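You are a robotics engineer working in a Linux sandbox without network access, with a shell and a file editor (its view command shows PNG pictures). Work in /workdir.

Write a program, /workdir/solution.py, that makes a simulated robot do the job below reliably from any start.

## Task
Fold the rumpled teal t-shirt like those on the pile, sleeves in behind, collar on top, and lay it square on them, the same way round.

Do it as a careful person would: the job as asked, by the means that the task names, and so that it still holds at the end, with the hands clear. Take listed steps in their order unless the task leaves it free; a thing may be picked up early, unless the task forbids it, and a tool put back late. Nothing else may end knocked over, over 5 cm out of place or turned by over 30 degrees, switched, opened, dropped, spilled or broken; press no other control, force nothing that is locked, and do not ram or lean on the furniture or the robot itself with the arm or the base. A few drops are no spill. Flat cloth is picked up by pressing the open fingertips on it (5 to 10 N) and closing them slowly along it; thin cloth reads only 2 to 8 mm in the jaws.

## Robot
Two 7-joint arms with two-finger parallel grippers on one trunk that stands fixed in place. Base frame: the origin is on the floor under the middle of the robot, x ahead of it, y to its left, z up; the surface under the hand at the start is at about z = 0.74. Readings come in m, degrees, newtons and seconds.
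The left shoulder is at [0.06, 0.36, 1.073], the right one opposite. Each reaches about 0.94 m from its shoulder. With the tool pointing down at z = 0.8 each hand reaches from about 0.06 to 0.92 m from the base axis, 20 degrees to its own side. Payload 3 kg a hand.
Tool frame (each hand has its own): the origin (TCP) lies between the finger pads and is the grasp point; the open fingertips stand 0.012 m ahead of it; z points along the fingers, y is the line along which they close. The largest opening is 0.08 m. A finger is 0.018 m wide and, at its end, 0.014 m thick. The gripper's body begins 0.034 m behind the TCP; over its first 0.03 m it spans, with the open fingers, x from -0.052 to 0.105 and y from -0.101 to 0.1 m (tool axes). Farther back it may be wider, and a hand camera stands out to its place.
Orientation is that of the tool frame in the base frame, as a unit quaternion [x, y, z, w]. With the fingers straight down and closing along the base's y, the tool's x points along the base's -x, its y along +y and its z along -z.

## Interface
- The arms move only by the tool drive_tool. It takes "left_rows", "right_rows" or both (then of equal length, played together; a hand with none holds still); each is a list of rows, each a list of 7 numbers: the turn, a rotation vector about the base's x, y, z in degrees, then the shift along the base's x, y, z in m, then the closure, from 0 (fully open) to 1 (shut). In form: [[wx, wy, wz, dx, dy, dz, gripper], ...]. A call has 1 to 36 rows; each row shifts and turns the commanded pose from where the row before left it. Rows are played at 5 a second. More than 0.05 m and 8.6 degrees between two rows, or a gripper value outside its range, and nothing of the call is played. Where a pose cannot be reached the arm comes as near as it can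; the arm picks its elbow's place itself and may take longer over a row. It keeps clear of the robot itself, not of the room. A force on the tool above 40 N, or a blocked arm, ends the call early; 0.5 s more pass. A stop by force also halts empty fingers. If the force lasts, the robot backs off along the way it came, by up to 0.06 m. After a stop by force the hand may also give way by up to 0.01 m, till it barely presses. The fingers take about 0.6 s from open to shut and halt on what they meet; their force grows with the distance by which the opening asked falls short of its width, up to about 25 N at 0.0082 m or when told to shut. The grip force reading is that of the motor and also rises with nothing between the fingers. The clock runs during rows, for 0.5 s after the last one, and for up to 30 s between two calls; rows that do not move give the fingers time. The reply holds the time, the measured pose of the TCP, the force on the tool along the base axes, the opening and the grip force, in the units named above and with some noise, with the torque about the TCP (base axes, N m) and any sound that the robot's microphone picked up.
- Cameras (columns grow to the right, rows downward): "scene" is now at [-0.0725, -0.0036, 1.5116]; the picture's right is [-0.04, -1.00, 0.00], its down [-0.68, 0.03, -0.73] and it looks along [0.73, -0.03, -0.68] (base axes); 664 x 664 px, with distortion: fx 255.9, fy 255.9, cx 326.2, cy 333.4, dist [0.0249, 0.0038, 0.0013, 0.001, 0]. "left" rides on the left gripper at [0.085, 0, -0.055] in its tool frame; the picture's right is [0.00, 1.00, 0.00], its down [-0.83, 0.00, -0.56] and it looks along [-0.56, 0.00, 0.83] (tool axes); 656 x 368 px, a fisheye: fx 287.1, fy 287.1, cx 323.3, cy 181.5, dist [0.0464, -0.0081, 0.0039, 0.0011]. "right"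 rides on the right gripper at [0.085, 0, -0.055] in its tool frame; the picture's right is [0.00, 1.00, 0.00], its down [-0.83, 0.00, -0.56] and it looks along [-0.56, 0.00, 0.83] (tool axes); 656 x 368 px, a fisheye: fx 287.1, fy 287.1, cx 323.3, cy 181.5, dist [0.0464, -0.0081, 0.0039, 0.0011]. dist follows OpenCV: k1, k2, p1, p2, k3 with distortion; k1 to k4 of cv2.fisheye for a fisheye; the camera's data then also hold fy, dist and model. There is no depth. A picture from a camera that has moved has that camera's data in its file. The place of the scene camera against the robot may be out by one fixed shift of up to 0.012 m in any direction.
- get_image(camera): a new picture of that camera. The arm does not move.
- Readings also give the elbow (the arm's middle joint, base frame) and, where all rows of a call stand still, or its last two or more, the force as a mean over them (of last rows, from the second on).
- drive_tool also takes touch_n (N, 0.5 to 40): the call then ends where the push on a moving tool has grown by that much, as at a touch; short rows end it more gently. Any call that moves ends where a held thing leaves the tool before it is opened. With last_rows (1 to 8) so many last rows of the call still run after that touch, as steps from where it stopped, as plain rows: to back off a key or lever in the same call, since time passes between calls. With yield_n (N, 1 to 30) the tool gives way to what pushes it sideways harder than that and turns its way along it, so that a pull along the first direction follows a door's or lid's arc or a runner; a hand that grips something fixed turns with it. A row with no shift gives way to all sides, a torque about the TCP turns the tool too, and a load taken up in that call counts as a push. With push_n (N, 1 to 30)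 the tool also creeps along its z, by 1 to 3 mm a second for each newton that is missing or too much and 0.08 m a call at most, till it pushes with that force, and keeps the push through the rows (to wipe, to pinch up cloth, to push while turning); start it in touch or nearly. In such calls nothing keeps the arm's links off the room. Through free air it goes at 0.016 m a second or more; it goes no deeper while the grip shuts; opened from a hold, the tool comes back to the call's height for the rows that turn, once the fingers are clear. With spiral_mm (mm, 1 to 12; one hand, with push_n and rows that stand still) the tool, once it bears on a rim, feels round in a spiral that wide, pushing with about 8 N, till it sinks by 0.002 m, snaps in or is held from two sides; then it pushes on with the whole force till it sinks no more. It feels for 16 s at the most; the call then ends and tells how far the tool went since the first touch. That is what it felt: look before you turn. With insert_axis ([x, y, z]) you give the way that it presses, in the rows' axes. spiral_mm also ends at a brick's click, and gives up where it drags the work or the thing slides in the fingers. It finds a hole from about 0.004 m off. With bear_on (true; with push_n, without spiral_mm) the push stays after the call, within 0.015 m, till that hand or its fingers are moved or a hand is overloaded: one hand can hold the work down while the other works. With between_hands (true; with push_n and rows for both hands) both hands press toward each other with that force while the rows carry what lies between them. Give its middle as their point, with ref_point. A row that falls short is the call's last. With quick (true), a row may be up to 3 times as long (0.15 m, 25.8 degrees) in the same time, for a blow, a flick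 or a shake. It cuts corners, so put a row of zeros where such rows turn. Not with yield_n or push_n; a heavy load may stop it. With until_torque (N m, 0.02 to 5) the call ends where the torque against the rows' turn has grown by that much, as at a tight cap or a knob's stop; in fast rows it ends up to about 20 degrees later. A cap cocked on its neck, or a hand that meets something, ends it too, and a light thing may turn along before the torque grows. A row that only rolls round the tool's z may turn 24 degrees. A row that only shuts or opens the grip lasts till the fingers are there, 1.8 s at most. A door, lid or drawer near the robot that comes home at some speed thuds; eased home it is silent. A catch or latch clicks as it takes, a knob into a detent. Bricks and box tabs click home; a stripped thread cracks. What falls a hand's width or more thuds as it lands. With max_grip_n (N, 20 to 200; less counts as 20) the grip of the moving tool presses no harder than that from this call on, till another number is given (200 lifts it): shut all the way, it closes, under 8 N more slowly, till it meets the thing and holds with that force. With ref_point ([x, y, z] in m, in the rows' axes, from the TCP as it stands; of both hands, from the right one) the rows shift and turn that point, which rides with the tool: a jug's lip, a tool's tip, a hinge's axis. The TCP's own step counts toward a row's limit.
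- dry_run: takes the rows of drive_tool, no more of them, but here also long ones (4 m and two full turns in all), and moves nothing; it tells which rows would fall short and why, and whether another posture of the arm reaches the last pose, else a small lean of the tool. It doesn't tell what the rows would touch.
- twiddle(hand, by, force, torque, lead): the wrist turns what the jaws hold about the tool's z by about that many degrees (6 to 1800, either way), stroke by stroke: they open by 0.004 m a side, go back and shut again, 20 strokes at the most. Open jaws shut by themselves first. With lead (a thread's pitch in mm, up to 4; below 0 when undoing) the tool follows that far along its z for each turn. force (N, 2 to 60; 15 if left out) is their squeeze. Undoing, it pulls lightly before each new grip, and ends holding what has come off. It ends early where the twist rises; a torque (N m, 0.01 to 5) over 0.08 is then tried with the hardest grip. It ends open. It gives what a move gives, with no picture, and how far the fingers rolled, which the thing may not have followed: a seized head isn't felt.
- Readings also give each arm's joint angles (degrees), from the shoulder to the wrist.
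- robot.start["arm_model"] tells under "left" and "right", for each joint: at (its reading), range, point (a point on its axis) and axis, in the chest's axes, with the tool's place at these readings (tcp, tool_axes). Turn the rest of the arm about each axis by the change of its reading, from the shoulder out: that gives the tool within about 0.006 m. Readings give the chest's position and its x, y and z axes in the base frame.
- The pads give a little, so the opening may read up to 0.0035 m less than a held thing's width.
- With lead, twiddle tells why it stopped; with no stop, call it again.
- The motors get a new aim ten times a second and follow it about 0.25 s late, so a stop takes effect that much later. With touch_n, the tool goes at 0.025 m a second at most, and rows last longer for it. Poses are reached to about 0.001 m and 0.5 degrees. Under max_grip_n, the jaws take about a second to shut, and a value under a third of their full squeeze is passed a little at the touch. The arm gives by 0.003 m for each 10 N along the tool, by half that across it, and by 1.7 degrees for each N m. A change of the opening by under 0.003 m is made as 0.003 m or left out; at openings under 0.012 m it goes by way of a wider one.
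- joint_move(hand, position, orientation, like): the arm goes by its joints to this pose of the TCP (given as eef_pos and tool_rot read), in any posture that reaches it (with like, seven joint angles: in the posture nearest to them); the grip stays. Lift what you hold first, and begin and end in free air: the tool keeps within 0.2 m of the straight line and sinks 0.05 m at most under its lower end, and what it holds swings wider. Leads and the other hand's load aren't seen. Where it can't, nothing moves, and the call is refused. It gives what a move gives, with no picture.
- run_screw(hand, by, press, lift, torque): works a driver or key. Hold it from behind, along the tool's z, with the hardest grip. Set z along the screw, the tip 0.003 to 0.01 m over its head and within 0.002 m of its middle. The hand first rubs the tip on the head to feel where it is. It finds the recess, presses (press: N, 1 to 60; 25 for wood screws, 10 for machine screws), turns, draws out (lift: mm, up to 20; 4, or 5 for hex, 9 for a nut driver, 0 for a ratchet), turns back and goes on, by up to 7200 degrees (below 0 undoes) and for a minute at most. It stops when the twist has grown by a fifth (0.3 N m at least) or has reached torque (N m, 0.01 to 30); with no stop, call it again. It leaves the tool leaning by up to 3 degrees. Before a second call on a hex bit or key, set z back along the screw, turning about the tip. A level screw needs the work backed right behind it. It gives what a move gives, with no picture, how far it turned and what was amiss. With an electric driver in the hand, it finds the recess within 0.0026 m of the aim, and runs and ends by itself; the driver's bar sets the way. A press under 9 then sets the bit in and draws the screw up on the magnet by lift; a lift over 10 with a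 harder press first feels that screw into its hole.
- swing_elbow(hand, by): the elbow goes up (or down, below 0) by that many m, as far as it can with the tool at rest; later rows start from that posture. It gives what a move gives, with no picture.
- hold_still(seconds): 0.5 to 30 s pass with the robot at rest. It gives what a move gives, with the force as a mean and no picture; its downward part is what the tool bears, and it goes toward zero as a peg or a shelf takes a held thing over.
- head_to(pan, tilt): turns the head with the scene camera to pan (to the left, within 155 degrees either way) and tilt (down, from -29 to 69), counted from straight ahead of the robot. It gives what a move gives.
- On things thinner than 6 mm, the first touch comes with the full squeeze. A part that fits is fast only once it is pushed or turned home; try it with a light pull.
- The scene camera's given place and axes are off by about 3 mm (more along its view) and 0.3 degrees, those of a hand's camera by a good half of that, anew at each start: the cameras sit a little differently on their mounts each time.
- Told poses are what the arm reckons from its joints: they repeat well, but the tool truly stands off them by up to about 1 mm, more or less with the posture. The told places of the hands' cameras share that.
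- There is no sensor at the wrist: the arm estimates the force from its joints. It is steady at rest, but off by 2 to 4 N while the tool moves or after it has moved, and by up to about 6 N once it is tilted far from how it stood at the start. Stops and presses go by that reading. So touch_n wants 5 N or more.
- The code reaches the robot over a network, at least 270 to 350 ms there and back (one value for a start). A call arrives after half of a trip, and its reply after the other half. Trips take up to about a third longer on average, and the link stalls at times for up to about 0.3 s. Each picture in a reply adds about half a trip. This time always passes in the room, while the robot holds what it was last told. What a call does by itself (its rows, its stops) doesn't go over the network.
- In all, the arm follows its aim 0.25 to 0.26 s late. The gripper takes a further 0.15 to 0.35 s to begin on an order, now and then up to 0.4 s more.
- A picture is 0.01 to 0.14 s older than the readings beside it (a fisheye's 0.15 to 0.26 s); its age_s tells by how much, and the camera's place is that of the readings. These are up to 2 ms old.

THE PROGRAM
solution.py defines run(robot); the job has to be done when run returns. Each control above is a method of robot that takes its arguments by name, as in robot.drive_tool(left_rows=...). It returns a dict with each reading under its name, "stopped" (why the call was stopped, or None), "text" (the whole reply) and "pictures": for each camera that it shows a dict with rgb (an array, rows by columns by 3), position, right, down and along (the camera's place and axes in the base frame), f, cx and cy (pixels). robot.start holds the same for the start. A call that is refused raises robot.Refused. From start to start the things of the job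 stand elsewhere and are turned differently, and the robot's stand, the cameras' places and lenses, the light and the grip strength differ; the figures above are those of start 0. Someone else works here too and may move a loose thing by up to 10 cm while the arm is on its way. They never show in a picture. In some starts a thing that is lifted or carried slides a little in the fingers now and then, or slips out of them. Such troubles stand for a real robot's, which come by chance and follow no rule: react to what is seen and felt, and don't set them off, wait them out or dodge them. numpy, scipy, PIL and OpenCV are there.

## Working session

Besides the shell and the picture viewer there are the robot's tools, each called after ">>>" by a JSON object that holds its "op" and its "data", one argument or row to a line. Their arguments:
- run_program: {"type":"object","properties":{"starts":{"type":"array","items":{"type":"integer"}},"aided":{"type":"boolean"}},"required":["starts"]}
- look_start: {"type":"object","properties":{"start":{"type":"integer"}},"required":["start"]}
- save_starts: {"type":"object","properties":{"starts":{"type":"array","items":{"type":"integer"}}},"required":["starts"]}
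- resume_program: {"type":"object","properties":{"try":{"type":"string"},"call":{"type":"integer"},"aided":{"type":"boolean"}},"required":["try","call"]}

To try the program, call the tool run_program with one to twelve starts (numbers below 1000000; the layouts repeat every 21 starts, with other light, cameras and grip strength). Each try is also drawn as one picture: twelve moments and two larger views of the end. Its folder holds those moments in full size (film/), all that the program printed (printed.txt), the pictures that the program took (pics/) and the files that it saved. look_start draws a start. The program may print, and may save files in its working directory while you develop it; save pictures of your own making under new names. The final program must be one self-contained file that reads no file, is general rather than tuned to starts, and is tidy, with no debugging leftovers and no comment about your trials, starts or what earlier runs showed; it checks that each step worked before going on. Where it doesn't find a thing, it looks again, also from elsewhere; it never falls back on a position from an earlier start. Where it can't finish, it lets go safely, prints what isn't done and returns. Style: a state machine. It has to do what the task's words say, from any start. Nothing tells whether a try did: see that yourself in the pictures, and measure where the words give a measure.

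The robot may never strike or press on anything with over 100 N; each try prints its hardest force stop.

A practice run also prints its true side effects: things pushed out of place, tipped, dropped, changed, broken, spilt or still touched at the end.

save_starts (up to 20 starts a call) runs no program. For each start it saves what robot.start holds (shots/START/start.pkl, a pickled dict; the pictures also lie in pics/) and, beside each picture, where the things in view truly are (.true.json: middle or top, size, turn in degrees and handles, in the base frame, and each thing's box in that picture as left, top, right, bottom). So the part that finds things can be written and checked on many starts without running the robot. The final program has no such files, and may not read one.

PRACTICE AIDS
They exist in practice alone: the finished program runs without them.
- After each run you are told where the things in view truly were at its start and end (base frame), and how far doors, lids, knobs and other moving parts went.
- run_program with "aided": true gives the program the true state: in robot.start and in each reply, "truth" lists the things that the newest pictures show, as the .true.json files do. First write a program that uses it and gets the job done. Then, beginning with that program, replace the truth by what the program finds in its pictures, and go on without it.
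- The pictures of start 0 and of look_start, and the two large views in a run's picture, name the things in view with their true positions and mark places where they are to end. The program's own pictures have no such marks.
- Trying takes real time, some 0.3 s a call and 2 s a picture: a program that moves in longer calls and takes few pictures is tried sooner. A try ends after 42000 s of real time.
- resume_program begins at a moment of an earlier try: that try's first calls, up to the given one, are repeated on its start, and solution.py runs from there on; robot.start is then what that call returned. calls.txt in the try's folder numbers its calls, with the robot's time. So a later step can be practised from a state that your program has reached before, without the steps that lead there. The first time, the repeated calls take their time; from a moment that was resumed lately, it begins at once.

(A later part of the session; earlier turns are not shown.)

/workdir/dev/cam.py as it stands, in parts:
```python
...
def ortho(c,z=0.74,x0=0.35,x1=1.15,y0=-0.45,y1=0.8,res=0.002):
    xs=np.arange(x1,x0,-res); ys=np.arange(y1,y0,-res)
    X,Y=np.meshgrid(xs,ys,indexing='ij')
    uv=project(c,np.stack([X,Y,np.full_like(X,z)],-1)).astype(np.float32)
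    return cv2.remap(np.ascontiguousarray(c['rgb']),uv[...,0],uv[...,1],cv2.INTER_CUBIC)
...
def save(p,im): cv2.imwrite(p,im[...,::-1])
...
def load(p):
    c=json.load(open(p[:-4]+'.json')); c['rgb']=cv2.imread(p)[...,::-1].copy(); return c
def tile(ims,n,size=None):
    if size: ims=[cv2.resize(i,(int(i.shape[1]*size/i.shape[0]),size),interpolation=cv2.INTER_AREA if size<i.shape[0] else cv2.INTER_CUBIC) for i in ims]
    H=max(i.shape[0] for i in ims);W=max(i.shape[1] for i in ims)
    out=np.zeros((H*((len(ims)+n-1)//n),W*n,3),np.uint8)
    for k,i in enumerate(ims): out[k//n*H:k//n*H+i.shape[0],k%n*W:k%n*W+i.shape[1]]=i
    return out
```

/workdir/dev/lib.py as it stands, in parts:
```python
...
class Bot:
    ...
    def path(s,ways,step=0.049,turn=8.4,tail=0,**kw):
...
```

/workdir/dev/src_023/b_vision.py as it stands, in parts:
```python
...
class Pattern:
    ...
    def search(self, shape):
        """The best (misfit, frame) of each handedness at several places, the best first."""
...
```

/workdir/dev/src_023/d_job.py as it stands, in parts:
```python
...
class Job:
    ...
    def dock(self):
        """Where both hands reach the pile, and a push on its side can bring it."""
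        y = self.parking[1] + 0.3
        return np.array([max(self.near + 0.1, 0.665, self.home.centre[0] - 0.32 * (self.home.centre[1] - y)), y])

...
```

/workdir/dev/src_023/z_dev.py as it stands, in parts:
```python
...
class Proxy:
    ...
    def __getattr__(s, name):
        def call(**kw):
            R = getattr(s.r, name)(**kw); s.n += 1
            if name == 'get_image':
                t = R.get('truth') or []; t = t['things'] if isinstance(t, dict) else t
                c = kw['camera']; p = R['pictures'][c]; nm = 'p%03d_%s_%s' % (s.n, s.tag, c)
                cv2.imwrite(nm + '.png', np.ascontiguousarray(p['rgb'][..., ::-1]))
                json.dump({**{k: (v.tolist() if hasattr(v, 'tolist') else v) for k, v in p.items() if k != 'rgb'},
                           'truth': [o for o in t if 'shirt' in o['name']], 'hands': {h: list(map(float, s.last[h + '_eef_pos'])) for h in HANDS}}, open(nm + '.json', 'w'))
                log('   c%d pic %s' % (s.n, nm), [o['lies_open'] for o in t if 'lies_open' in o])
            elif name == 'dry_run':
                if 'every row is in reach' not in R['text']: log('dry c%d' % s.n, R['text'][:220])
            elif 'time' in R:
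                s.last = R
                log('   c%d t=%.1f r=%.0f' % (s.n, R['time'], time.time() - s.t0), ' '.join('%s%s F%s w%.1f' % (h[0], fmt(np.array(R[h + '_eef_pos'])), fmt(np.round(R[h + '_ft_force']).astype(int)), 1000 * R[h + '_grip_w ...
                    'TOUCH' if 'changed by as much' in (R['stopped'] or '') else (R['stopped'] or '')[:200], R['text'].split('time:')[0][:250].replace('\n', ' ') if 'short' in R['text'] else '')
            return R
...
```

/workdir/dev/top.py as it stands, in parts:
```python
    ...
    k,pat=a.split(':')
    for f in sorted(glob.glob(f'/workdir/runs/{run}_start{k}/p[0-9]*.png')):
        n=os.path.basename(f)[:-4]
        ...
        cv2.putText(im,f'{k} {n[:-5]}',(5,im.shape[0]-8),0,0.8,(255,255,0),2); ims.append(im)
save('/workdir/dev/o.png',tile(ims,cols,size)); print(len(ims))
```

```bash
cd /workdir/dev; for k in 0 1 2 3 4 5 6 7 8 9 10 11; do echo "== $k"; grep "^lane\|^box\|^one side\|^lay \|^height\|^mark\|^returned\|^interr" ../runs/023_start$k/log.txt | sed -E 's/; the commanded pose.*//; s/ \(the readings.*//' | cut -c1-190; done
```

```text
== 0
lane 0 {'TIME_LIMIT': 400, 'HALF_ARCH': 0.15, 'HEM_OPENING': 0.035, 'PACKET_OPENING': 0.06, 'PACKET_LEAN': 8}
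one side misfit 0.005178 crease 0.008267 -0.002219 wavy 0.005772 hem [0.151,0.435] cuff [0.246,0.103] origin [0.805,-0.25] 88.25
box foot [0.644,0.208] -91.21 widths [0.16,0.17] length 0.4239 wavy 0.00825 skew 3.221 fill 0.9648 notch 0.01484
box foot [0.637,0.06] -93.34 widths [0.174,0.175] length 0.2208 wavy 0.002093 skew -2.015 fill 0.9316 notch 0.008668
box foot [0.577,-0.144] 4.175 widths [0.175,0.172] length 0.2066 wavy 0.003224 skew 4.309 fill 0.933 notch 0.01147
mark [-0.011,0.008]
box foot [0.577,-0.144] 4.2 widths [0.175,0.172] length 0.2068 wavy 0.003181 skew 4.292 fill 0.9331 notch 0.01149
mark [-0.011,0.008]
height 0.8093
box foot [0.587,0.136] 5.182 widths [0.166,0.18] length 0.2224 wavy 0.002469 skew -0.3427 fill 0.9314 notch 0.0085
mark [-0.008,0.01]
lay neat True overhang 0.00448 print [0.013,0.002] centre [0.002,-0.006] ext [-0.11,-0.097] [0.114,0.082]
returned [0.066,0.012] 45.4
== 1
lane 1 {'TIME_LIMIT': 400, 'HALF_ARCH': 0.12, 'HEM_OPENING': 0.035, 'PACKET_OPENING': 0.06, 'PACKET_LEAN': 8}
one side misfit 0.005339 crease 0.00351 0.002085 wavy 0.004755 hem [0.152,0.437] cuff [0.245,0.108] origin [0.774,-0.206] 90.25
box foot [0.627,0.246] -91.58 widths [0.165,0.176] length 0.4223 wavy 0.0063 skew 0.1117 fill 0.9615 notch 0.01488
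box foot [0.617,0.061] -92.94 widths [0.184,0.176] length 0.2177 wavy 0.002073 skew -2.782 fill 0.9107 notch 0.01455
box foot [0.54,-0.092] 4.407 widths [0.184,0.188] length 0.2099 wavy 0.005619 skew 5.747 fill 0.8775 notch 0.01366
mark [-0.002,-0.005]
box foot [0.54,-0.092] 4.431 widths [0.184,0.188] length 0.2099 wavy 0.005761 skew 5.769 fill 0.8779 notch 0.01366
mark [-0.002,-0.005]
height 0.8036
box foot [0.558,0.205] 1.467 widths [0.174,0.203] length 0.2214 wavy 0.003457 skew -0.3795 fill 0.9108 notch 0.01379
mark [-0.006,-0.001]
lay neat True overhang 0.01147 print [0.016,-0.004] centre [0.003,-0.001] ext [-0.11,-0.104] [0.116,0.095]
interrupted stopped in row 16 (left hand): the force on the tool passed its limit at 40 N
interrupted stopped in row 19 (left hand): the force on the tool passed its limit at 40 N
interrupted stopped in row 18 (left hand): the force on the tool passed its limit at 40 N
returned [0.002,0.021] -1.997
== 2
lane 2 {'TIME_LIMIT': 400, 'HALF_ARCH': 0.15, 'HEM_OPENING': 0.05, 'PACKET_OPENING': 0.072, 'PACKET_LEAN': 8}
one side misfit 0.004162 crease 0.002056 0.003474 wavy 0.00565 hem [0.137,0.44] cuff [0.247,0.106] origin [0.775,-0.243] 90.25
box foot [0.626,0.201] -90.85 widths [0.165,0.176] length 0.4331 wavy 0.004351 skew 3.484 fill 0.9704 notch 0.0151
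box foot [0.625,0.061] -90.78 widths [0.189,0.172] length 0.2285 wavy 0.009099 skew 0.7902 fill 0.9605 notch 0.002684
box foot [0.515,-0.151] 3.217 widths [0.183,0.187] length 0.2191 wavy 0.00551 skew 2.459 fill 0.947 notch 0.01223
mark [-0.032,0.003]
box foot [0.515,-0.151] 3.183 widths [0.183,0.187] length 0.2194 wavy 0.005744 skew 2.659 fill 0.9471 notch 0.01209
mark [-0.031,0.003]
height 0.8068
box foot [0.558,0.148] 1.058 widths [0.184,0.176] length 0.2316 wavy 0.01079 skew -1.166 fill 0.9111 notch 0.01826
mark [-0.046,0.004]
lay neat True overhang 0.009704 print [-0.02,0.001] centre [0.006,-0.0] ext [-0.111,-0.095] [0.123,0.095]
interrupted stopped in row 23 (left hand): the force on the tool passed its limit at 40 N
returned [-0.006,0.003] -2.785
== 3
lane 3 {'TIME_LIMIT': 400, 'HALF_ARCH': 0.12, 'HEM_OPENING': 0.035, 'PACKET_OPENING': 0.072, 'PACKET_LEAN': 8}
one side misfit 0.006468 crease 0.01119 -0.01859 wavy 0.006713 hem [0.123,0.424] cuff [0.245,0.112] origin [0.765,-0.19] 84.5
box foot [0.611,0.251] -87.89 widths [0.184,0.16] length 0.422 wavy 0.01322 skew 8.898 fill 0.9581 notch 0.01517
box foot [0.632,0.063] -94.33 widths [0.178,0.195] length 0.2119 wavy 0.008526 skew -4.047 fill 0.9195 notch 0.01184
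box foot [0.525,-0.088] 3.226 widths [0.191,0.179] length 0.2171 wavy 0.01225 skew 8.435 fill 0.9047 notch 0.01446
mark [0.005,0.007]
box foot [0.525,-0.087] 3.062 widths [0.191,0.179] length 0.2169 wavy 0.01238 skew 8.037 fill 0.9049 notch 0.01433
mark [0.005,0.008]
height 0.8118
box foot [0.553,0.205] 1.198 widths [0.173,0.2] length 0.2192 wavy 0.007212 skew 0.2582 fill 0.9163 notch 0.01067
mark [0.003,0.001]
lay neat True overhang 0.008428 print [0.024,-0.003] centre [0.001,-0.001] ext [-0.11,-0.101] [0.111,0.096]
interrupted stopped in row 16 (left hand): the force on the tool passed its limit at 40 N
interrupted stopped in row 17 (left hand): the force on the tool passed its limit at 40 N
interrupted stopped in row 17 (left hand): the force on the tool passed its limit at 40 N
returned [0.018,0.083] -1.319
== 4
lane 4 {'TIME_LIMIT': 400, 'HALF_ARCH': 0.15, 'HEM_OPENING': 0.035, 'PACKET_OPENING': 0.06, 'PACKET_LEAN': 8}
one side misfit 0.005538 crease 0.005324 -0.00763 wavy 0.008007 hem [0.15,0.437] cuff [0.241,0.103] origin [0.774,-0.202] 88
box foot [0.618,0.248] -88.51 widths [0.173,0.169] length 0.4202 wavy 0.005897 skew 6.843 fill 0.9699 notch 0.01296
box foot [0.627,0.064] -91.46 widths [0.172,0.172] length 0.2146 wavy 0.004562 skew -1.536 fill 0.9495 notch 0.01517
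box foot [0.543,-0.096] 6.521 widths [0.173,0.182] length 0.2181 wavy 0.008746 skew 2.982 fill 0.9142 notch 0.01175
mark [0.001,0.002]
box foot [0.543,-0.096] 6.683 widths [0.172,0.182] length 0.2178 wavy 0.008724 skew 3.205 fill 0.9153 notch 0.01183
mark [0.001,0.002]
height 0.8174
box foot [0.56,0.201] 4.66 widths [0.158,0.182] length 0.2123 wavy 0.002693 skew 2.73 fill 0.9231 notch 0.0114
mark [-0.001,0.004]
lay neat True overhang 0.0003346 print [0.016,0.003] centre [-0.002,0.003] ext [-0.109,-0.086] [0.104,0.093]
interrupted stopped in row 20 (left hand): the force on the tool passed its limit at 40 N
returned [0.002,0.0] 3.881
== 5
lane 5 {'TIME_LIMIT': 400, 'HALF_ARCH': 0.12, 'HEM_OPENING': 0.05, 'PACKET_OPENING': 0.06, 'PACKET_LEAN': 8}
one side misfit 0.003539 crease 0.006369 0.01302 wavy 0.003619 hem [0.144,0.437] cuff [0.248,0.109] origin [0.772,-0.246] 90.5
box foot [0.627,0.198] -91.4 widths [0.166,0.175] length 0.4309 wavy 0.004254 skew 0.7709 fill 0.9704 notch 0.01312
box foot [0.633,0.066] -93.28 widths [0.18,0.167] length 0.2273 wavy 0.00677 skew -1.006 fill 0.962 notch 0.001552
box foot [0.545,-0.143] -0.6102 widths [0.174,0.178] length 0.21 wavy 0.002738 skew 0.7856 fill 0.9198 notch 0.01574
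mark [-0.021,0.006]
box foot [0.545,-0.143] -0.7667 widths [0.174,0.178] length 0.2098 wavy 0.002794 skew 0.8718 fill 0.9181 notch 0.01568
mark [-0.022,0.006]
height 0.8072
box foot [0.561,0.154] 2.367 widths [0.168,0.188] length 0.2165 wavy 0.00381 skew 0.007525 fill 0.9327 notch 0.01384
mark [-0.033,0.009]
lay neat True overhang 0.002862 print [-0.015,0.008] centre [-0.001,0.001] ext [-0.11,-0.096] [0.104,0.091]
interrupted stopped in row 15 (left hand): the force on the tool passed its limit at 40 N
interrupted stopped in row 24 (left hand): the force on the tool passed its limit at 40 N
returned [-0.001,-0.002] -1.184
== 6
lane 6 {'TIME_LIMIT': 400, 'HALF_ARCH': 0.15, 'HEM_OPENING': 0.035, 'PACKET_OPENING': 0.072, 'PACKET_LEAN': 8}
one side misfit 0.005369 crease 0.01581 -0.007502 wavy 0.007264 hem [0.148,0.438] cuff [0.244,0.105] origin [0.793,-0.2] 86.75
box foot [0.642,0.245] -91.04 widths [0.167,0.179] length 0.4253 wavy 0.005341 skew 4.863 fill 0.9688 notch 0.01331
box foot [0.642,0.064] -90.14 widths [0.177,0.172] length 0.2131 wavy 0.002541 skew -0.458 fill 0.9449 notch 0.007839
box foot [0.559,-0.105] 4.589 widths [0.176,0.187] length 0.2223 wavy 0.006179 skew 3.585 fill 0.9181 notch 0.01828
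mark [-0.01,0.002]
box foot [0.559,-0.106] 4.639 widths [0.177,0.187] length 0.2223 wavy 0.006934 skew 3.541 fill 0.9163 notch 0.01816
mark [-0.01,0.002]
height 0.817
box foot [0.592,0.177] 8.173 widths [0.168,0.176] length 0.2045 wavy 0.005753 skew -1.507 fill 0.9194 notch 0.01531
mark [-0.014,0.001]
lay neat True overhang 0.0025 print [0.001,-0.008] centre [-0.006,-0.006] ext [-0.109,-0.095] [0.097,0.081]
interrupted stopped in row 26 (left hand): the force on the tool passed its limit at 40 N
interrupted stopped in row 16 (left hand): the force on the tool passed its limit at 40 N
returned [-0.0,0.009] -0.1716
== 7
lane 7 {'TIME_LIMIT': 400, 'HALF_ARCH': 0.12, 'HEM_OPENING': 0.035, 'PACKET_OPENING': 0.072, 'PACKET_LEAN': 8}
one side misfit 0.00484 crease 0.00201 -0.005848 wavy 0.006288 hem [0.147,0.435] cuff [0.244,0.11] origin [0.815,-0.243] 88.25
box foot [0.651,0.201] -92.6 widths [0.163,0.166] length 0.4249 wavy 0.005181 skew 5.991 fill 0.9661 notch 0.0139
box foot [0.641,0.061] -92.83 widths [0.168,0.175] length 0.2214 wavy 0.003462 skew -2.828 fill 0.9391 notch 0.006487
box foot [0.581,-0.145] 1.259 widths [0.171,0.179] length 0.2108 wavy 0.007444 skew 3.039 fill 0.9243 notch 0.01112
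mark [-0.004,0.011]
box foot [0.581,-0.144] 1.257 widths [0.171,0.18] length 0.2111 wavy 0.007208 skew 2.476 fill 0.9217 notch 0.01281
mark [-0.004,0.011]
height 0.8236
interrupted stopped in row 21 (left hand): the force on the tool passed its limit at 40 N
interrupted stopped in row 15 (left hand): the force on the tool passed its limit at 40 N
returned [-0.002,0.003] -1.287
== 8
lane 8 {'TIME_LIMIT': 400, 'HALF_ARCH': 0.15, 'HEM_OPENING': 0.05, 'PACKET_OPENING': 0.06, 'PACKET_LEAN': 0}
one side misfit 0.005355 crease -0.005685 0.01002 wavy 0.004231 hem [0.124,0.438] cuff [0.246,0.114] origin [0.783,-0.233] 92.25
box foot [0.625,0.19] -91.15 widths [0.162,0.166] length 0.4286 wavy 0.005547 skew 1.39 fill 0.9681 notch 0.01288
box foot [0.617,0.053] -92.29 widths [0.175,0.168] length 0.2255 wavy 0.01611 skew -2.283 fill 0.9406 notch 0.0007974
box foot [0.544,-0.149] 3.102 widths [0.175,0.182] length 0.2257 wavy 0.02274 skew 3.583 fill 0.8277 notch 0.03557
mark [-0.029,0.01]
box foot [0.543,-0.148] 2.851 widths [0.174,0.183] length 0.2263 wavy 0.02332 skew 3.976 fill 0.8262 notch 0.03535
mark [-0.029,0.01]
height 0.8118
box foot [0.557,0.146] 1.752 widths [0.163,0.171] length 0.2273 wavy 0.009715 skew 3.349 fill 0.8571 notch 0.03333
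mark [-0.041,0.006]
lay neat True overhang 0.00459 print [-0.019,0.003] centre [0.002,-0.0] ext [-0.116,-0.089] [0.116,0.086]
interrupted stopped in row 23 (left hand): the force on the tool passed its limit at 40 N
returned [-0.002,-0.002] -0.3353
== 9
lane 9 {'TIME_LIMIT': 400, 'HALF_ARCH': 0.12, 'HEM_OPENING': 0.035, 'PACKET_OPENING': 0.06, 'PACKET_LEAN': 0}
one side misfit 0.0061 crease 0.01344 0.0004629 wavy 0.003955 hem [0.147,0.441] cuff [0.243,0.103] origin [0.767,-0.248] 88.75
box foot [0.626,0.209] -89.71 widths [0.162,0.178] length 0.4241 wavy 0.00793 skew 7.11 fill 0.959 notch 0.01581
box foot [0.634,0.065] -91.28 widths [0.176,0.177] length 0.213 wavy 0.003364 skew 0.7475 fill 0.9328 notch 0.008713
box foot [0.542,-0.152] 10.94 widths [0.164,0.187] length 0.2168 wavy 0.008667 skew 8.244 fill 0.8919 notch 0.01582
mark [-0.004,0.011]
box foot [0.541,-0.153] 10.94 widths [0.164,0.187] length 0.2169 wavy 0.009421 skew 8.154 fill 0.8893 notch 0.01779
mark [-0.004,0.011]
height 0.8221
box foot [0.558,0.143] 1.704 widths [0.154,0.169] length 0.2089 wavy 0.004248 skew 1.008 fill 0.921 notch 0.01512
mark [-0.004,0.005]
lay neat True overhang 0.001133 print [0.011,-0.003] centre [-0.005,-0.005] ext [-0.112,-0.095] [0.1,0.077]
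returned [-0.002,0.004] 0.2818
== 10
lane 10 {'TIME_LIMIT': 400, 'HALF_ARCH': 0.15, 'HEM_OPENING': 0.035, 'PACKET_OPENING': 0.072, 'PACKET_LEAN': 0}
one side misfit 0.005773 crease 0.006497 -0.006125 wavy 0.006697 hem [0.148,0.439] cuff [0.243,0.108] origin [0.809,-0.244] 88.75
box foot [0.641,0.204] -89.89 widths [0.158,0.178] length 0.4212 wavy 0.006881 skew 5.622 fill 0.9598 notch 0.01394
box foot [0.646,0.062] -90.22 widths [0.17,0.176] length 0.2088 wavy 0.003889 skew 1.038 fill 0.9563 notch 0.004125
box foot [0.559,-0.145] 0.7401 widths [0.173,0.172] length 0.2138 wavy 0.00536 skew 2.624 fill 0.9441 notch 0.01128
mark [-0.007,0.003]
box foot [0.558,-0.145] 0.6283 widths [0.173,0.172] length 0.214 wavy 0.00512 skew 2.136 fill 0.9448 notch 0.01139
mark [-0.007,0.003]
height 0.8125
box foot [0.601,0.132] 4.674 widths [0.166,0.175] length 0.207 wavy 0.004068 skew -0.7662 fill 0.9372 notch 0.007898
mark [-0.013,0.003]
lay neat True overhang 0.002347 print [0.001,-0.006] centre [-0.006,-0.007] ext [-0.11,-0.095] [0.099,0.082]
interrupted stopped in row 19 (left hand): the force on the tool passed its limit at 40 N
returned [0.002,0.01] -1.684
== 11
lane 11 {'TIME_LIMIT': 400, 'HALF_ARCH': 0.12, 'HEM_OPENING': 0.05, 'PACKET_OPENING': 0.072, 'PACKET_LEAN': 0}
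interrupted the fingers missed the cloth
interrupted the fingers missed the cloth
interrupted the fingers missed the cloth
```

```bash
cd /workdir/dev; cat > dock.py <<'EOF'
import sys,glob,re
from cam import *
# usage: dock.py run lanes pattern cols size [z]: contrast-stretched top views under the left camera
run=sys.argv[1]; lanes=sys.argv[2].split(','); pat=sys.argv[3]; cols=int(sys.argv[4]); size=int(sys.argv[5]); z=float(sys.argv[6]) if len(sys.argv)>6 else 0.8
ims=[]
for k in lanes:
    for f in sorted(glob.glob(f'/workdir/runs/{run}_start{k}/p[0-9]*.png')):
        n=os.path.basename(f)[:-4]
        if not re.search(pat,n): continue
        c=load(f); s=0.0006; h=c['hands'][n.split('_')[-1]]; px,py=h[0]+0.01,h[1]+0.03
        if 'turned' in n: px,py=h[0]+0.02,h[1]
        x1,y1=px+0.16,py+0.15
        im=ortho(c,z,px-0.16,x1,py-0.15,y1,s).astype(np.float32)
        r,g,b=np.moveaxis(im,-1,0); m=(r<0.7*np.minimum(g,b)-4); v=(g+b)/2; med=np.median(v[m]); t=np.clip(150+(v/med-1)*260,0,255); im[m]=np.stack([t*0.55,t,t],-1)[m]
        im=np.ascontiguousarray(np.clip(im,0,255).astype(np.uint8))
        for o in c['truth']:
            if 'lies_open' in o:
                for key,v in o.items():
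                    if isinstance(v,list) and v and isinstance(v[0],list) and len(v)==4 and 'own' in key:
                        for i,p in enumerate(v): cv2.circle(im,(int((y1-p[1])/s),int((x1-p[0])/s)),4,(255,0,0) if i<2 else (255,0,255),-1)
        cv2.putText(im,f'{k} {n}',(5,im.shape[0]-10),0,0.7,(255,255,255),2); ims.append(im)
save('/workdir/dev/o.png',tile(ims,cols,size)); print(len(ims))
EOF
python3 dock.py 023 0,1,2,3,4,5,6,7,8,9,10 check_lay_left 4 480
```

```text
11
```

View /workdir/dev/o.png

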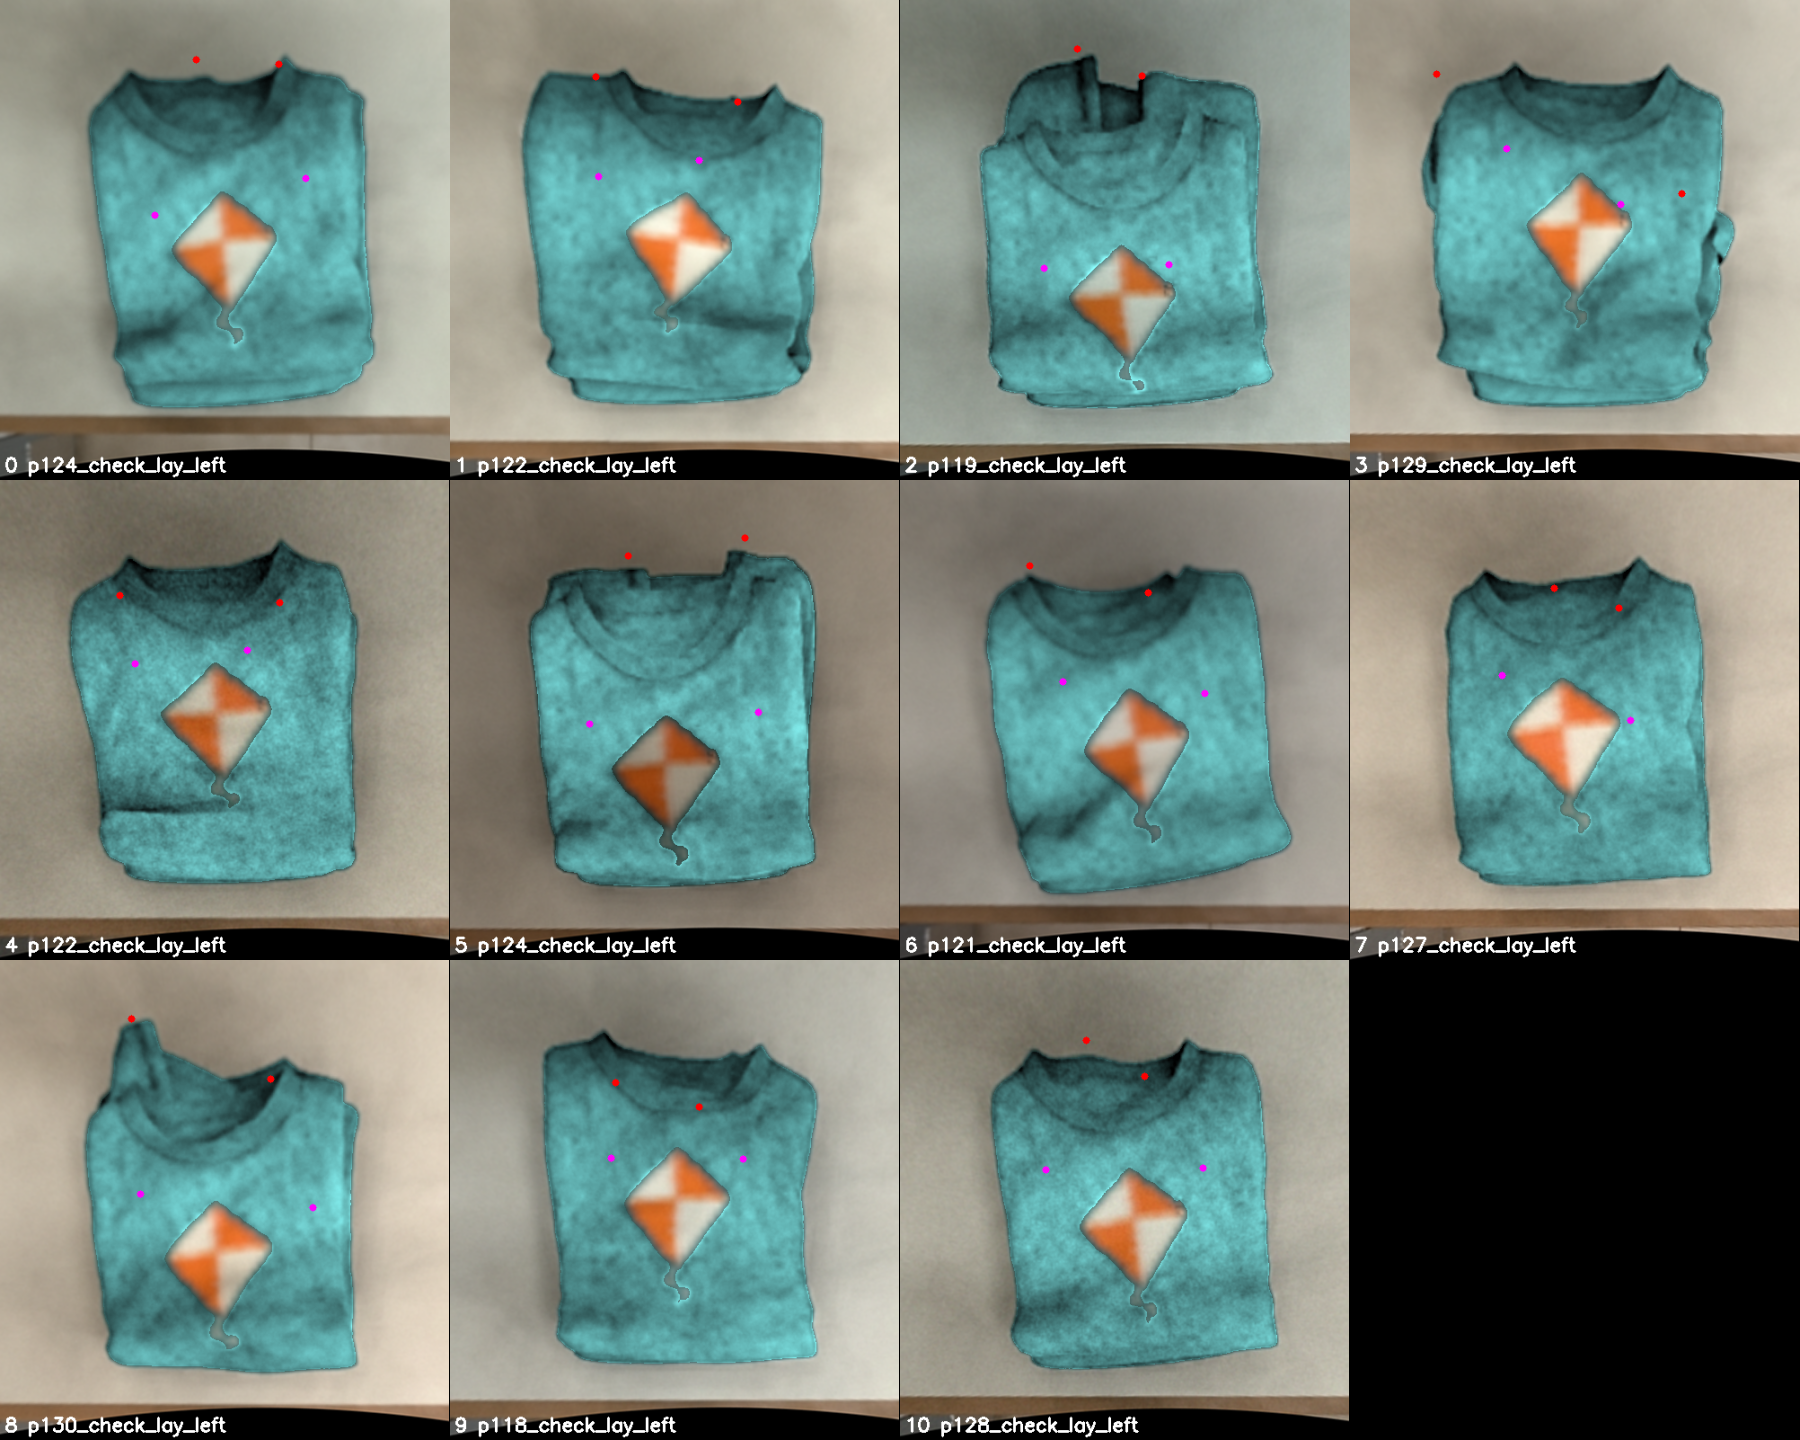

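```bash
cd /workdir/runs; for k in 0 1 3 4; do echo == $k; sed -n '/^state fetch_pile/,$p' 023_start$k/log.txt | grep -v "^within\|^box\|^mark\|^lifted\|^over\|^stage" | sed -E 's/ r\[[^]]*\] F\[[^]]*\] w[0-9.]+//; s/ r=[0-9]+//; s/; the commanded pose.*//; s/ \(the readings.*//' | sed -n '1,14p;/^state return_pile/,$p' | cut -c1-170; done
```

```text
== 0
state fetch_pile
   c102 t=275.3 l[0.788,0.455,1.051] F[0,-2,0] w79.6 q [-34,23,93,-16] [-24,-3,49,-46] ey 0.36   
   c103 pic p103_fetch_pile_left (0.23)
pile [0.798,0.485] 1.487 [0.175,0.186] 0.2252 print [0.778,0.488] 0.7847
push 1 10 [0.798,0.485] [0.692,0.154]
   c104 t=279.1 l[0.798,0.457,0.891] F[0,0,1] w79.6 q [-23,8,58,-96] [-24,-3,49,-46] ey 0.34   
   c105 t=280.9 l[0.799,0.455,0.89] F[0,0,0] w79.6 q [-46,31,61,-106] [-24,-3,49,-46] ey 0.29 joint  
   c106 t=289.0 l[0.659,0.277,0.795] F[1,0,1] w79.6 q [-45,36,41,-97] [-24,-3,49,-46] ey 0.17   
   c107 t=290.3 l[0.661,0.276,0.87] F[0,0,0] w79.6 q [-52,30,47,-95] [-24,-3,49,-46] ey 0.18   
   c108 t=293.0 l[0.66,0.275,0.87] F[-1,0,0] w79.6 q [4,-17,44,-64] [-24,-3,49,-46] ey 0.33 joint  
   c109 t=296.4 l[0.682,0.124,1.05] F[0,0,1] w79.6 q [0,3,78,19] [-24,-3,49,-46] ey 0.29   
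   c110 pic p110_fetch_pile_left (0.23)
pile [0.695,0.151] 6.307 [0.178,0.185] 0.2235 print [0.675,0.153] 0.7847
state inspect
state return_pile
push -1 28 [0.667,0.151] [0.798,0.484]
   c127 t=338.9 l[0.68,0.03,0.891] F[-1,0,0] w80.0 q [11,-29,85,-42] [-26,-2,49,-46] ey 0.21   
   c128 t=346.9 l[0.802,0.361,0.871] F[0,-1,1] w80.0 q [3,-33,66,-68] [-26,-2,50,-46] ey 0.34   
   c129 t=348.6 l[0.802,0.359,0.87] F[-1,-2,0] w80.0 q [-16,-17,62,-75] [-26,-2,50,-46] ey 0.30 joint  
   c130 t=352.1 l[0.788,0.454,1.05] F[0,-1,-1] w80.0 q [-20,13,92,-12] [-26,-2,49,-46] ey 0.37   
   c131 pic p131_return_pile_left (0.26)
pile [0.732,0.472] 47.14 [0.083,0.217] 0.2102 print [0.688,0.467] 0.7847
state return_pile
returned [0.066,0.012] 45.4
state finish
   c132 t=356.0 l[0.551,0.329,1.0] F[-1,0,0] w80.0 q [-13,-1,49,-45] [-26,-2,50,-46] ey 0.36   
== 1
state fetch_pile
   c100 t=265.1 l[0.739,0.507,1.05] F[1,-3,1] w80.0 q [-17,8,83,-17] [-24,-8,48,-42] ey 0.38   
   c101 pic p101_fetch_pile_left (0.24)
pile [0.748,0.537] 1.722 [0.175,0.185] 0.2254 print [0.728,0.54] 0.7821
push 1 10 [0.748,0.537] [0.665,0.208]
   c102 t=269.0 l[0.75,0.508,0.891] F[0,0,-1] w80.0 q [-7,-8,50,-92] [-24,-8,48,-42] ey 0.39   
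   c103 t=271.3 l[0.749,0.507,0.89] F[0,0,0] w80.0 q [-49,32,55,-114] [-24,-8,48,-42] ey 0.28 joint  
   c104 t=279.3 l[0.639,0.33,0.833] F[0,-3,-1] w80.0 q [-51,34,40,-102] [-24,-8,48,-42] ey 0.19   
   c105 t=280.3 l[0.64,0.329,0.87] F[2,-1,-1] w80.0 q [-55,30,44,-100] [-24,-8,48,-42] ey 0.20   
   c106 t=283.1 l[0.639,0.329,0.87] F[2,0,-1] w80.0 q [4,-18,40,-68] [-24,-8,48,-42] ey 0.35 joint  
   c107 t=286.4 l[0.655,0.178,1.051] F[2,-2,1] w80.0 q [2,2,74,16] [-24,-8,48,-42] ey 0.31   
   c108 pic p108_fetch_pile_left (0.24)
pile [0.666,0.208] 4.171 [0.177,0.185] 0.2229 print [0.646,0.211] 0.7821
state inspect
state return_pile
push -1 40 [0.643,0.208] [0.748,0.537]
   c125 t=328.1 l[0.652,0.084,0.89] F[1,0,-2] w80.0 q [12,-38,88,-40] [-23,-7,49,-42] ey 0.22   
   c126 t=332.2 l[0.673,0.184,0.761] F[2,-2,0] w80.0 q [7,-44,71,-38] [-23,-7,49,-42] ey 0.25  stopped in row 16 (left hand): the force on the tool passed its limit at 40
interrupted stopped in row 16 (left hand): the force on the tool passed its limit at 40 N
state recover
   c127 t=334.3 l[0.672,0.184,0.82] F[2,-1,-2] w29.6 q [8,-42,74,-40] [-23,-7,49,-42] ey 0.26   
state return_pile
   c128 t=337.9 l[0.656,0.177,1.051] F[0,-1,0] w80.0 q [8,0,74,17] [-23,-7,49,-42] ey 0.32   
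   c129 pic p129_return_pile_left (0.27)
   c130 t=340.0 l[0.682,0.267,1.05] F[2,-3,0] w80.0 q [5,0,75,9] [-23,-7,49,-42] ey 0.34   
   c131 pic p131_return_pile_left (0.27)
pile [0.691,0.295] 2.474 [0.182,0.212] 0.2323 print [0.689,0.295] 0.7821
push -1 40 [0.675,0.295] [0.748,0.537]
   c132 t=344.1 l[0.682,0.162,0.89] F[1,-3,2] w80.0 q [9,-40,81,-45] [-23,-7,49,-42] ey 0.25   
   c133 t=348.7 l[0.718,0.305,0.765] F[0,-3,0] w80.0 q [4,-48,64,-46] [-23,-7,49,-42] ey 0.30  stopped in row 19 (left hand): the force on the tool passed its limit at 40
interrupted stopped in row 19 (left hand): the force on the tool passed its limit at 40 N
state recover
   c134 t=350.8 l[0.717,0.304,0.824] F[0,-2,-1] w30.0 q [5,-46,67,-48] [-23,-7,49,-42] ey 0.30   
state return_pile
   c135 t=354.5 l[0.68,0.263,1.05] F[0,-4,-2] w80.0 q [6,-1,75,9] [-23,-7,49,-42] ey 0.34   
   c136 pic p136_return_pile_left (0.27)
   c137 t=357.0 l[0.712,0.385,1.051] F[1,-2,1] w80.0 q [2,-1,78,-2] [-23,-7,49,-42] ey 0.37   
   c138 pic p138_return_pile_left (0.27)
pile [0.72,0.415] 0.1291 [0.182,0.212] 0.2343 print [0.718,0.416] 0.7821
push -1 40 [0.712,0.415] [0.748,0.537]
   c139 t=361.0 l[0.713,0.281,0.891] F[1,-2,0] w80.0 q [6,-45,71,-52] [-23,-7,49,-42] ey 0.30   
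   c140 t=365.5 l[0.747,0.405,0.766] F[0,0,0] w80.0 q [1,-50,60,-53] [-23,-7,49,-42] ey 0.34  stopped in row 18 (left hand): the force on the tool passed its limit at 40 
interrupted stopped in row 18 (left hand): the force on the tool passed its limit at 40 N
state recover
   c141 t=367.5 l[0.747,0.404,0.826] F[1,-4,-2] w30.0 q [2,-49,62,-55] [-23,-7,49,-42] ey 0.34   
state return_pile
   c142 t=371.1 l[0.71,0.384,1.05] F[2,-4,-1] w80.0 q [4,-2,77,-1] [-23,-7,49,-42] ey 0.37   
   c143 pic p143_return_pile_left (0.27)
   c144 t=373.5 l[0.738,0.486,1.05] F[2,-1,-1] w80.0 q [1,-2,82,-10] [-23,-7,49,-42] ey 0.40   
   c145 pic p145_return_pile_left (0.27)
pile [0.746,0.516] -0.5042 [0.182,0.212] 0.2338 print [0.745,0.517] 0.7821
returned [0.002,0.021] -1.997
state finish
   c146 t=376.4 l[0.502,0.381,1.001] F[1,-1,-1] w80.0 q [7,2,48,-54] [-23,-7,49,-42] ey 0.35   
== 3
state fetch_pile
   c107 t=286.6 l[0.738,0.505,1.049] F[-2,0,0] w80.1 q [-3,0,82,-12] [-11,-4,48,-45] ey 0.41   
   c108 pic p108_fetch_pile_left (0.26)
pile [0.749,0.538] 1.638 [0.175,0.185] 0.2262 print [0.73,0.541] 0.7851
push 1 10 [0.749,0.538] [0.665,0.208]
   c109 t=291.2 l[0.749,0.507,0.89] F[-2,-1,0] w80.1 q [7,-18,51,-86] [-11,-4,48,-44] ey 0.42   
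   c110 t=294.2 l[0.75,0.507,0.89] F[-1,0,2] w80.1 q [-49,32,55,-114] [-11,-4,48,-44] ey 0.28 joint  
   c111 t=302.3 l[0.638,0.33,0.833] F[0,-1,-1] w80.1 q [-51,34,40,-102] [-11,-4,48,-44] ey 0.19   
   c112 t=303.4 l[0.638,0.33,0.87] F[0,-1,1] w80.1 q [-55,30,43,-100] [-11,-4,48,-44] ey 0.20   
   c113 t=306.3 l[0.639,0.329,0.87] F[-1,-2,0] w80.1 q [4,-18,40,-68] [-11,-4,48,-44] ey 0.35 joint  
   c114 t=309.8 l[0.655,0.178,1.05] F[0,0,0] w80.1 q [2,2,74,16] [-11,-4,48,-44] ey 0.31   
   c115 pic p115_fetch_pile_left (0.26)
pile [0.661,0.209] 3.051 [0.176,0.185] 0.2232 print [0.641,0.211] 0.7851
state inspect
state return_pile
push -1 40 [0.637,0.209] [0.749,0.538]
   c132 t=353.5 l[0.645,0.086,0.891] F[0,-2,2] w80.1 q [13,-39,87,-39] [-14,-4,48,-44] ey 0.23   
   c133 t=357.6 l[0.667,0.18,0.761] F[-1,-2,2] w80.1 q [8,-44,71,-37] [-14,-4,49,-44] ey 0.25  stopped in row 16 (left hand): the force on the tool passed its limit at 40
interrupted stopped in row 16 (left hand): the force on the tool passed its limit at 40 N
state recover
   c134 t=359.6 l[0.667,0.18,0.822] F[-1,-2,1] w30.3 q [8,-42,74,-39] [-14,-4,49,-44] ey 0.26   
state return_pile
   c135 t=363.2 l[0.652,0.178,1.052] F[0,-2,0] w80.1 q [8,0,74,17] [-14,-4,49,-44] ey 0.32   
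   c136 pic p136_return_pile_left (0.29)
   c137 t=365.3 l[0.675,0.261,1.051] F[-1,-2,0] w80.1 q [5,0,74,9] [-14,-4,49,-44] ey 0.34   
   c138 pic p138_return_pile_left (0.29)
pile [0.686,0.289] 2.332 [0.183,0.213] 0.2372 print [0.694,0.292] 0.7851
push -1 40 [0.669,0.289] [0.749,0.538]
   c139 t=369.4 l[0.674,0.155,0.892] F[-2,-1,3] w80.1 q [10,-41,81,-44] [-14,-4,49,-44] ey 0.25   
   c140 t=373.6 l[0.7,0.258,0.765] F[-1,-2,1] w80.1 q [4,-46,66,-43] [-14,-4,49,-44] ey 0.28  stopped in row 17 (left hand): the force on the tool passed its limit at 40 
interrupted stopped in row 17 (left hand): the force on the tool passed its limit at 40 N
state recover
   c141 t=375.8 l[0.7,0.258,0.826] F[-1,-2,1] w30.3 q [5,-44,69,-45] [-14,-4,49,-44] ey 0.28   
state return_pile
   c142 t=379.4 l[0.676,0.259,1.052] F[0,0,0] w80.1 q [5,0,75,10] [-14,-4,49,-44] ey 0.34   
   c143 pic p143_return_pile_left (0.29)
   c144 t=381.6 l[0.694,0.337,1.051] F[1,1,0] w80.1 q [2,0,76,2] [-14,-4,49,-44] ey 0.36   
   c145 pic p145_return_pile_left (0.29)
pile [0.704,0.367] 1.289 [0.184,0.212] 0.2357 print [0.713,0.37] 0.7851
push -1 40 [0.692,0.367] [0.749,0.538]
   c146 t=385.9 l[0.695,0.234,0.892] F[-2,-3,2] w80.1 q [7,-43,74,-48] [-14,-4,49,-44] ey 0.28   
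   c147 t=390.2 l[0.726,0.346,0.766] F[-1,-3,3] w80.1 q [1,-48,60,-49] [-14,-4,49,-44] ey 0.31  stopped in row 17 (left hand): the force on the tool passed its limit at 4
interrupted stopped in row 17 (left hand): the force on the tool passed its limit at 40 N
state recover
   c148 t=392.2 l[0.727,0.345,0.825] F[-2,-2,0] w30.3 q [2,-46,63,-51] [-14,-4,49,-44] ey 0.32   
state return_pile
   c149 t=395.9 l[0.695,0.335,1.051] F[0,-2,-1] w80.1 q [2,0,75,2] [-14,-4,49,-44] ey 0.36   
   c150 pic p150_return_pile_left (0.29)
   c151 t=398.2 l[0.721,0.423,1.051] F[-1,-1,1] w80.1 q [0,0,78,-5] [-14,-4,49,-44] ey 0.38   
   c152 pic p152_return_pile_left (0.29)
pile [0.731,0.454] 0.4422 [0.185,0.212] 0.2364 print [0.739,0.458] 0.7851
returned [0.018,0.083] -1.319
state finish
   c153 t=401.4 l[0.504,0.381,1.001] F[0,1,0] w80.1 q [3,1,49,-54] [-14,-4,49,-44] ey 0.36   
== 4
state fetch_pile
   c100 t=266.1 l[0.74,0.506,1.05] F[2,2,-1] w79.7 q [-10,3,82,-14] [-17,-5,48,-44] ey 0.40   
   c101 pic p101_fetch_pile_left (0.25)
pile [0.751,0.537] 1.744 [0.176,0.187] 0.2272 print [0.732,0.54] 0.7811
push 1 10 [0.751,0.537] [0.665,0.206]
   c102 t=269.9 l[0.752,0.506,0.891] F[0,1,2] w79.7 q [2,-14,51,-88] [-17,-5,48,-44] ey 0.41   
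   c103 t=273.2 l[0.752,0.507,0.89] F[0,0,-1] w79.7 q [-49,33,55,-114] [-17,-5,48,-44] ey 0.28 joint  
   c104 t=281.3 l[0.639,0.329,0.796] F[0,1,0] w79.7 q [-46,38,37,-104] [-17,-5,48,-44] ey 0.19   
   c105 t=283.3 l[0.64,0.328,0.869] F[0,1,0] w79.7 q [-55,31,44,-101] [-17,-5,48,-44] ey 0.20   
   c106 t=286.1 l[0.639,0.327,0.87] F[0,1,0] w79.7 q [4,-18,40,-68] [-17,-5,48,-44] ey 0.35 joint  
   c107 t=289.5 l[0.655,0.175,1.05] F[1,2,-1] w79.7 q [2,2,74,16] [-17,-5,48,-44] ey 0.31   
   c108 pic p108_fetch_pile_left (0.25)
pile [0.667,0.207] 3.709 [0.175,0.186] 0.2231 print [0.647,0.209] 0.7811
state inspect
state return_pile
push -1 40 [0.644,0.207] [0.751,0.537]
   c125 t=331.2 l[0.651,0.084,0.891] F[-1,0,1] w79.7 q [13,-39,88,-39] [-20,-5,49,-43] ey 0.22   
   c126 t=336.1 l[0.693,0.247,0.762] F[-1,0,1] w79.7 q [6,-46,67,-42] [-20,-5,50,-43] ey 0.28  stopped in row 20 (left hand): the force on the tool passed its limit at 40
interrupted stopped in row 20 (left hand): the force on the tool passed its limit at 40 N
state recover
   c127 t=338.9 l[0.693,0.245,0.823] F[-2,1,0] w29.5 q [6,-44,70,-44] [-20,-5,50,-43] ey 0.28   
state return_pile
   c128 t=342.4 l[0.657,0.176,1.051] F[2,1,-2] w79.7 q [9,0,74,18] [-20,-5,50,-43] ey 0.32   
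   c129 pic p129_return_pile_left (0.28)
   c130 t=345.1 l[0.695,0.327,1.05] F[0,2,-1] w79.7 q [4,-1,76,4] [-20,-5,50,-43] ey 0.35   
   c131 pic p131_return_pile_left (0.28)
pile [0.708,0.361] 6.014 [0.174,0.202] 0.2368 print [0.713,0.369] 0.7811
push -1 40 [0.696,0.361] [0.751,0.537]
   c132 t=349.2 l[0.71,0.234,0.89] F[-1,1,1] w79.7 q [7,-41,79,-48] [-20,-5,49,-43] ey 0.28   
   c133 t=355.3 l[0.754,0.408,0.872] F[-2,1,1] w79.7 q [2,-47,64,-59] [-20,-5,50,-43] ey 0.34   
   c134 t=358.8 l[0.741,0.506,1.051] F[2,1,0] w79.7 q [1,-2,83,-11] [-20,-5,50,-43] ey 0.41   
   c135 pic p135_return_pile_left (0.28)
pile [0.749,0.537] 5.366 [0.176,0.201] 0.2353 print [0.753,0.544] 0.7811
state return_pile
returned [0.002,0.0] 3.881
state finish
   c136 t=362.1 l[0.504,0.382,1.001] F[1,2,0] w79.7 q [7,2,49,-54] [-20,-5,50,-43] ey 0.35   
```

```bash
cd /workdir/dev; grep -n "def push_pile" -A28 src_018/d_job.py; for k in 1 4 5; do sed -n '/^state return_pile/,$p' ../runs/018_start$k/log.txt | sed -E 's/ r\[[^]]*\] F\[[^]]*\] w[0-9.]+//' | cut -c1-150 | head -8; done; grep -c "passed its limit" ../runs/018_start*/log.txt; grep -h "stopped in row" ../runs/023_start1/calls.txt | head -3 | cut -c1-600; ls ../runs/023_start1 | head -80 | grep -v "^p[0-9]"; ls ../runs/023_start1/film
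```

```text
215:    def push_pile(self, goal, side, lean, gap):
216-        """Slides the pile with the open fingers of the left hand against its left (1) or right (-1) side."""
217-        def beside(centre, box, gap, z, step):
218-            xy = centre + side * (box.width / 2 + gap) * box.across
219-            yaw = bearing(box.axis) + side * box.flare - 90
220-            return {'left': pose(xy, z, yaw, lean * box.across, WIDE_OPEN), 'step': step}
221-
222-        pile, home, low = self.pile, self.home, TOUCH_Z + 0.004
223-        over = beside(pile.centre, pile, -0.12 if side > 0 else gap + 0.02, 0.89, 0.049)
224-        legs = [beside(pile.centre, pile, gap + 0.016, 0.86, 0.04), beside(pile.centre, pile, gap + 0.016, low, 0.025),
225-                beside(pile.centre, pile, gap - 0.006, low, 0.006), beside(goal, home, gap, low, 0.018),
226-                beside(goal, home, gap + 0.02, low, 0.01), beside(goal, home, gap + 0.02, 0.87, 0.04)]
227-        self.arms.move(over)
228-        self.arms.arrange_elbows(*legs, tight=side > 0)
229-        self.arms.move(*legs)
230-
231-    # ---- states
232-
233-    def survey(self):
234-        """Finds the pile, the shirt and the edges of the mat."""
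235-        for x, y in ((0.64, 0.08), (0.6, 0.18), (0.6, -0.05)):
236-            self.arms.move({'left': pose((x, y), 1.1, 0, (-8, 0), WIDE_OPEN),
237-                            'right': pose((0.5, -0.35), 1.02, 50, opening=WIDE_OPEN)}, {})
238-            overview = self.picture('left')
239-            cloths = [cloth for cloth in TopView(overview, TABLE_Z + 0.02).cloths() if cloth.area > 0.02]
240-            stack = find_stack(cloths)
241-            if stack is None or len(cloths) < 2:
242-                continue
243-            edges = find_mat(TopView(overview, TABLE_Z), next(cloth for cloth in cloths if cloth is not stack))
state return_pile
   c122 t=308.5 r=8606 l[0.669,0.18,1.05] F[1,-2,0] w79.6 q3 -20 -31 ey 0.28   
   c123 t=311.8 r=8613 l[0.687,0.087,0.89] F[2,0,0] w79.6 q3 -11 -31 ey 0.18   
   c124 t=319.5 r=8722 l[0.75,0.412,0.87] F[0,0,0] w79.6 q3 -21 -31 ey 0.29   
state verify
   c125 t=323.0 r=8727 l[0.737,0.506,1.05] F[2,-2,-1] w79.6 q3 -22 -31 ey 0.38   
   c126 pic p126_verify_left (0.29)
   c127 t=326.0 r=8734 l[0.632,0.21,1.1] F[3,-1,1] w79.6 q3 -13 -31 ey 0.32   
state return_pile
   c121 t=304.7 r=8407 l[0.671,0.174,1.05] F[0,2,0] w79.9 q3 -7 -15 ey 0.30   
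   c122 t=308.1 r=8414 l[0.688,0.081,0.89] F[-2,1,1] w79.9 q3 -3 -15 ey 0.19   
   c123 t=315.8 r=8534 l[0.753,0.412,0.87] F[-1,1,-1] w79.9 q3 -11 -15 ey 0.31   
state verify
   c124 t=319.3 r=8543 l[0.741,0.507,1.05] F[0,-1,-1] w79.9 q3 -12 -15 ey 0.39   
   c125 pic p125_verify_left (0.29)
   c126 t=322.5 r=8553 l[0.634,0.209,1.1] F[0,1,-1] w79.9 q3 -3 -15 ey 0.32   
state return_pile
   c114 t=281.7 r=7919 l[0.672,0.126,1.05] F[0,0,2] w80.0 q3 -27 -8 ey 0.25   
   c115 t=285.0 r=7926 l[0.69,0.034,0.892] F[1,2,2] w80.0 q3 -18 -8 ey 0.16   
   c116 t=292.7 r=8085 l[0.749,0.364,0.87] F[2,1,0] w80.0 q3 -26 -8 ey 0.26   
state verify
   c117 t=296.2 r=8102 l[0.735,0.459,1.051] F[2,-1,0] w80.0 q3 -31 -8 ey 0.34   
   c118 pic p118_verify_left (0.34)
   c119 t=299.2 r=8112 l[0.628,0.16,1.1] F[2,1,2] w80.0 q3 -25 -8 ey 0.29   
../runs/018_start0/log.txt:0
../runs/018_start1/log.txt:0
../runs/018_start10/log.txt:0
../runs/018_start11/log.txt:0
../runs/018_start2/log.txt:0
../runs/018_start3/log.txt:0
../runs/018_start4/log.txt:0
../runs/018_start5/log.txt:0
../runs/018_start6/log.txt:0
../runs/018_start7/log.txt:0
../runs/018_start8/log.txt:0
../runs/018_start9/log.txt:0
calls.txt
film
film.png
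log.txt
pics
printed.txt
solution.py
00_0s.png
01_31s.png
02_64s.png
03_87s.png
04_105s.png
05_132s.png
06_155s.png
07_190s.png
08_244s.png
09_269s.png
10_311s.png
11_377s.png
```

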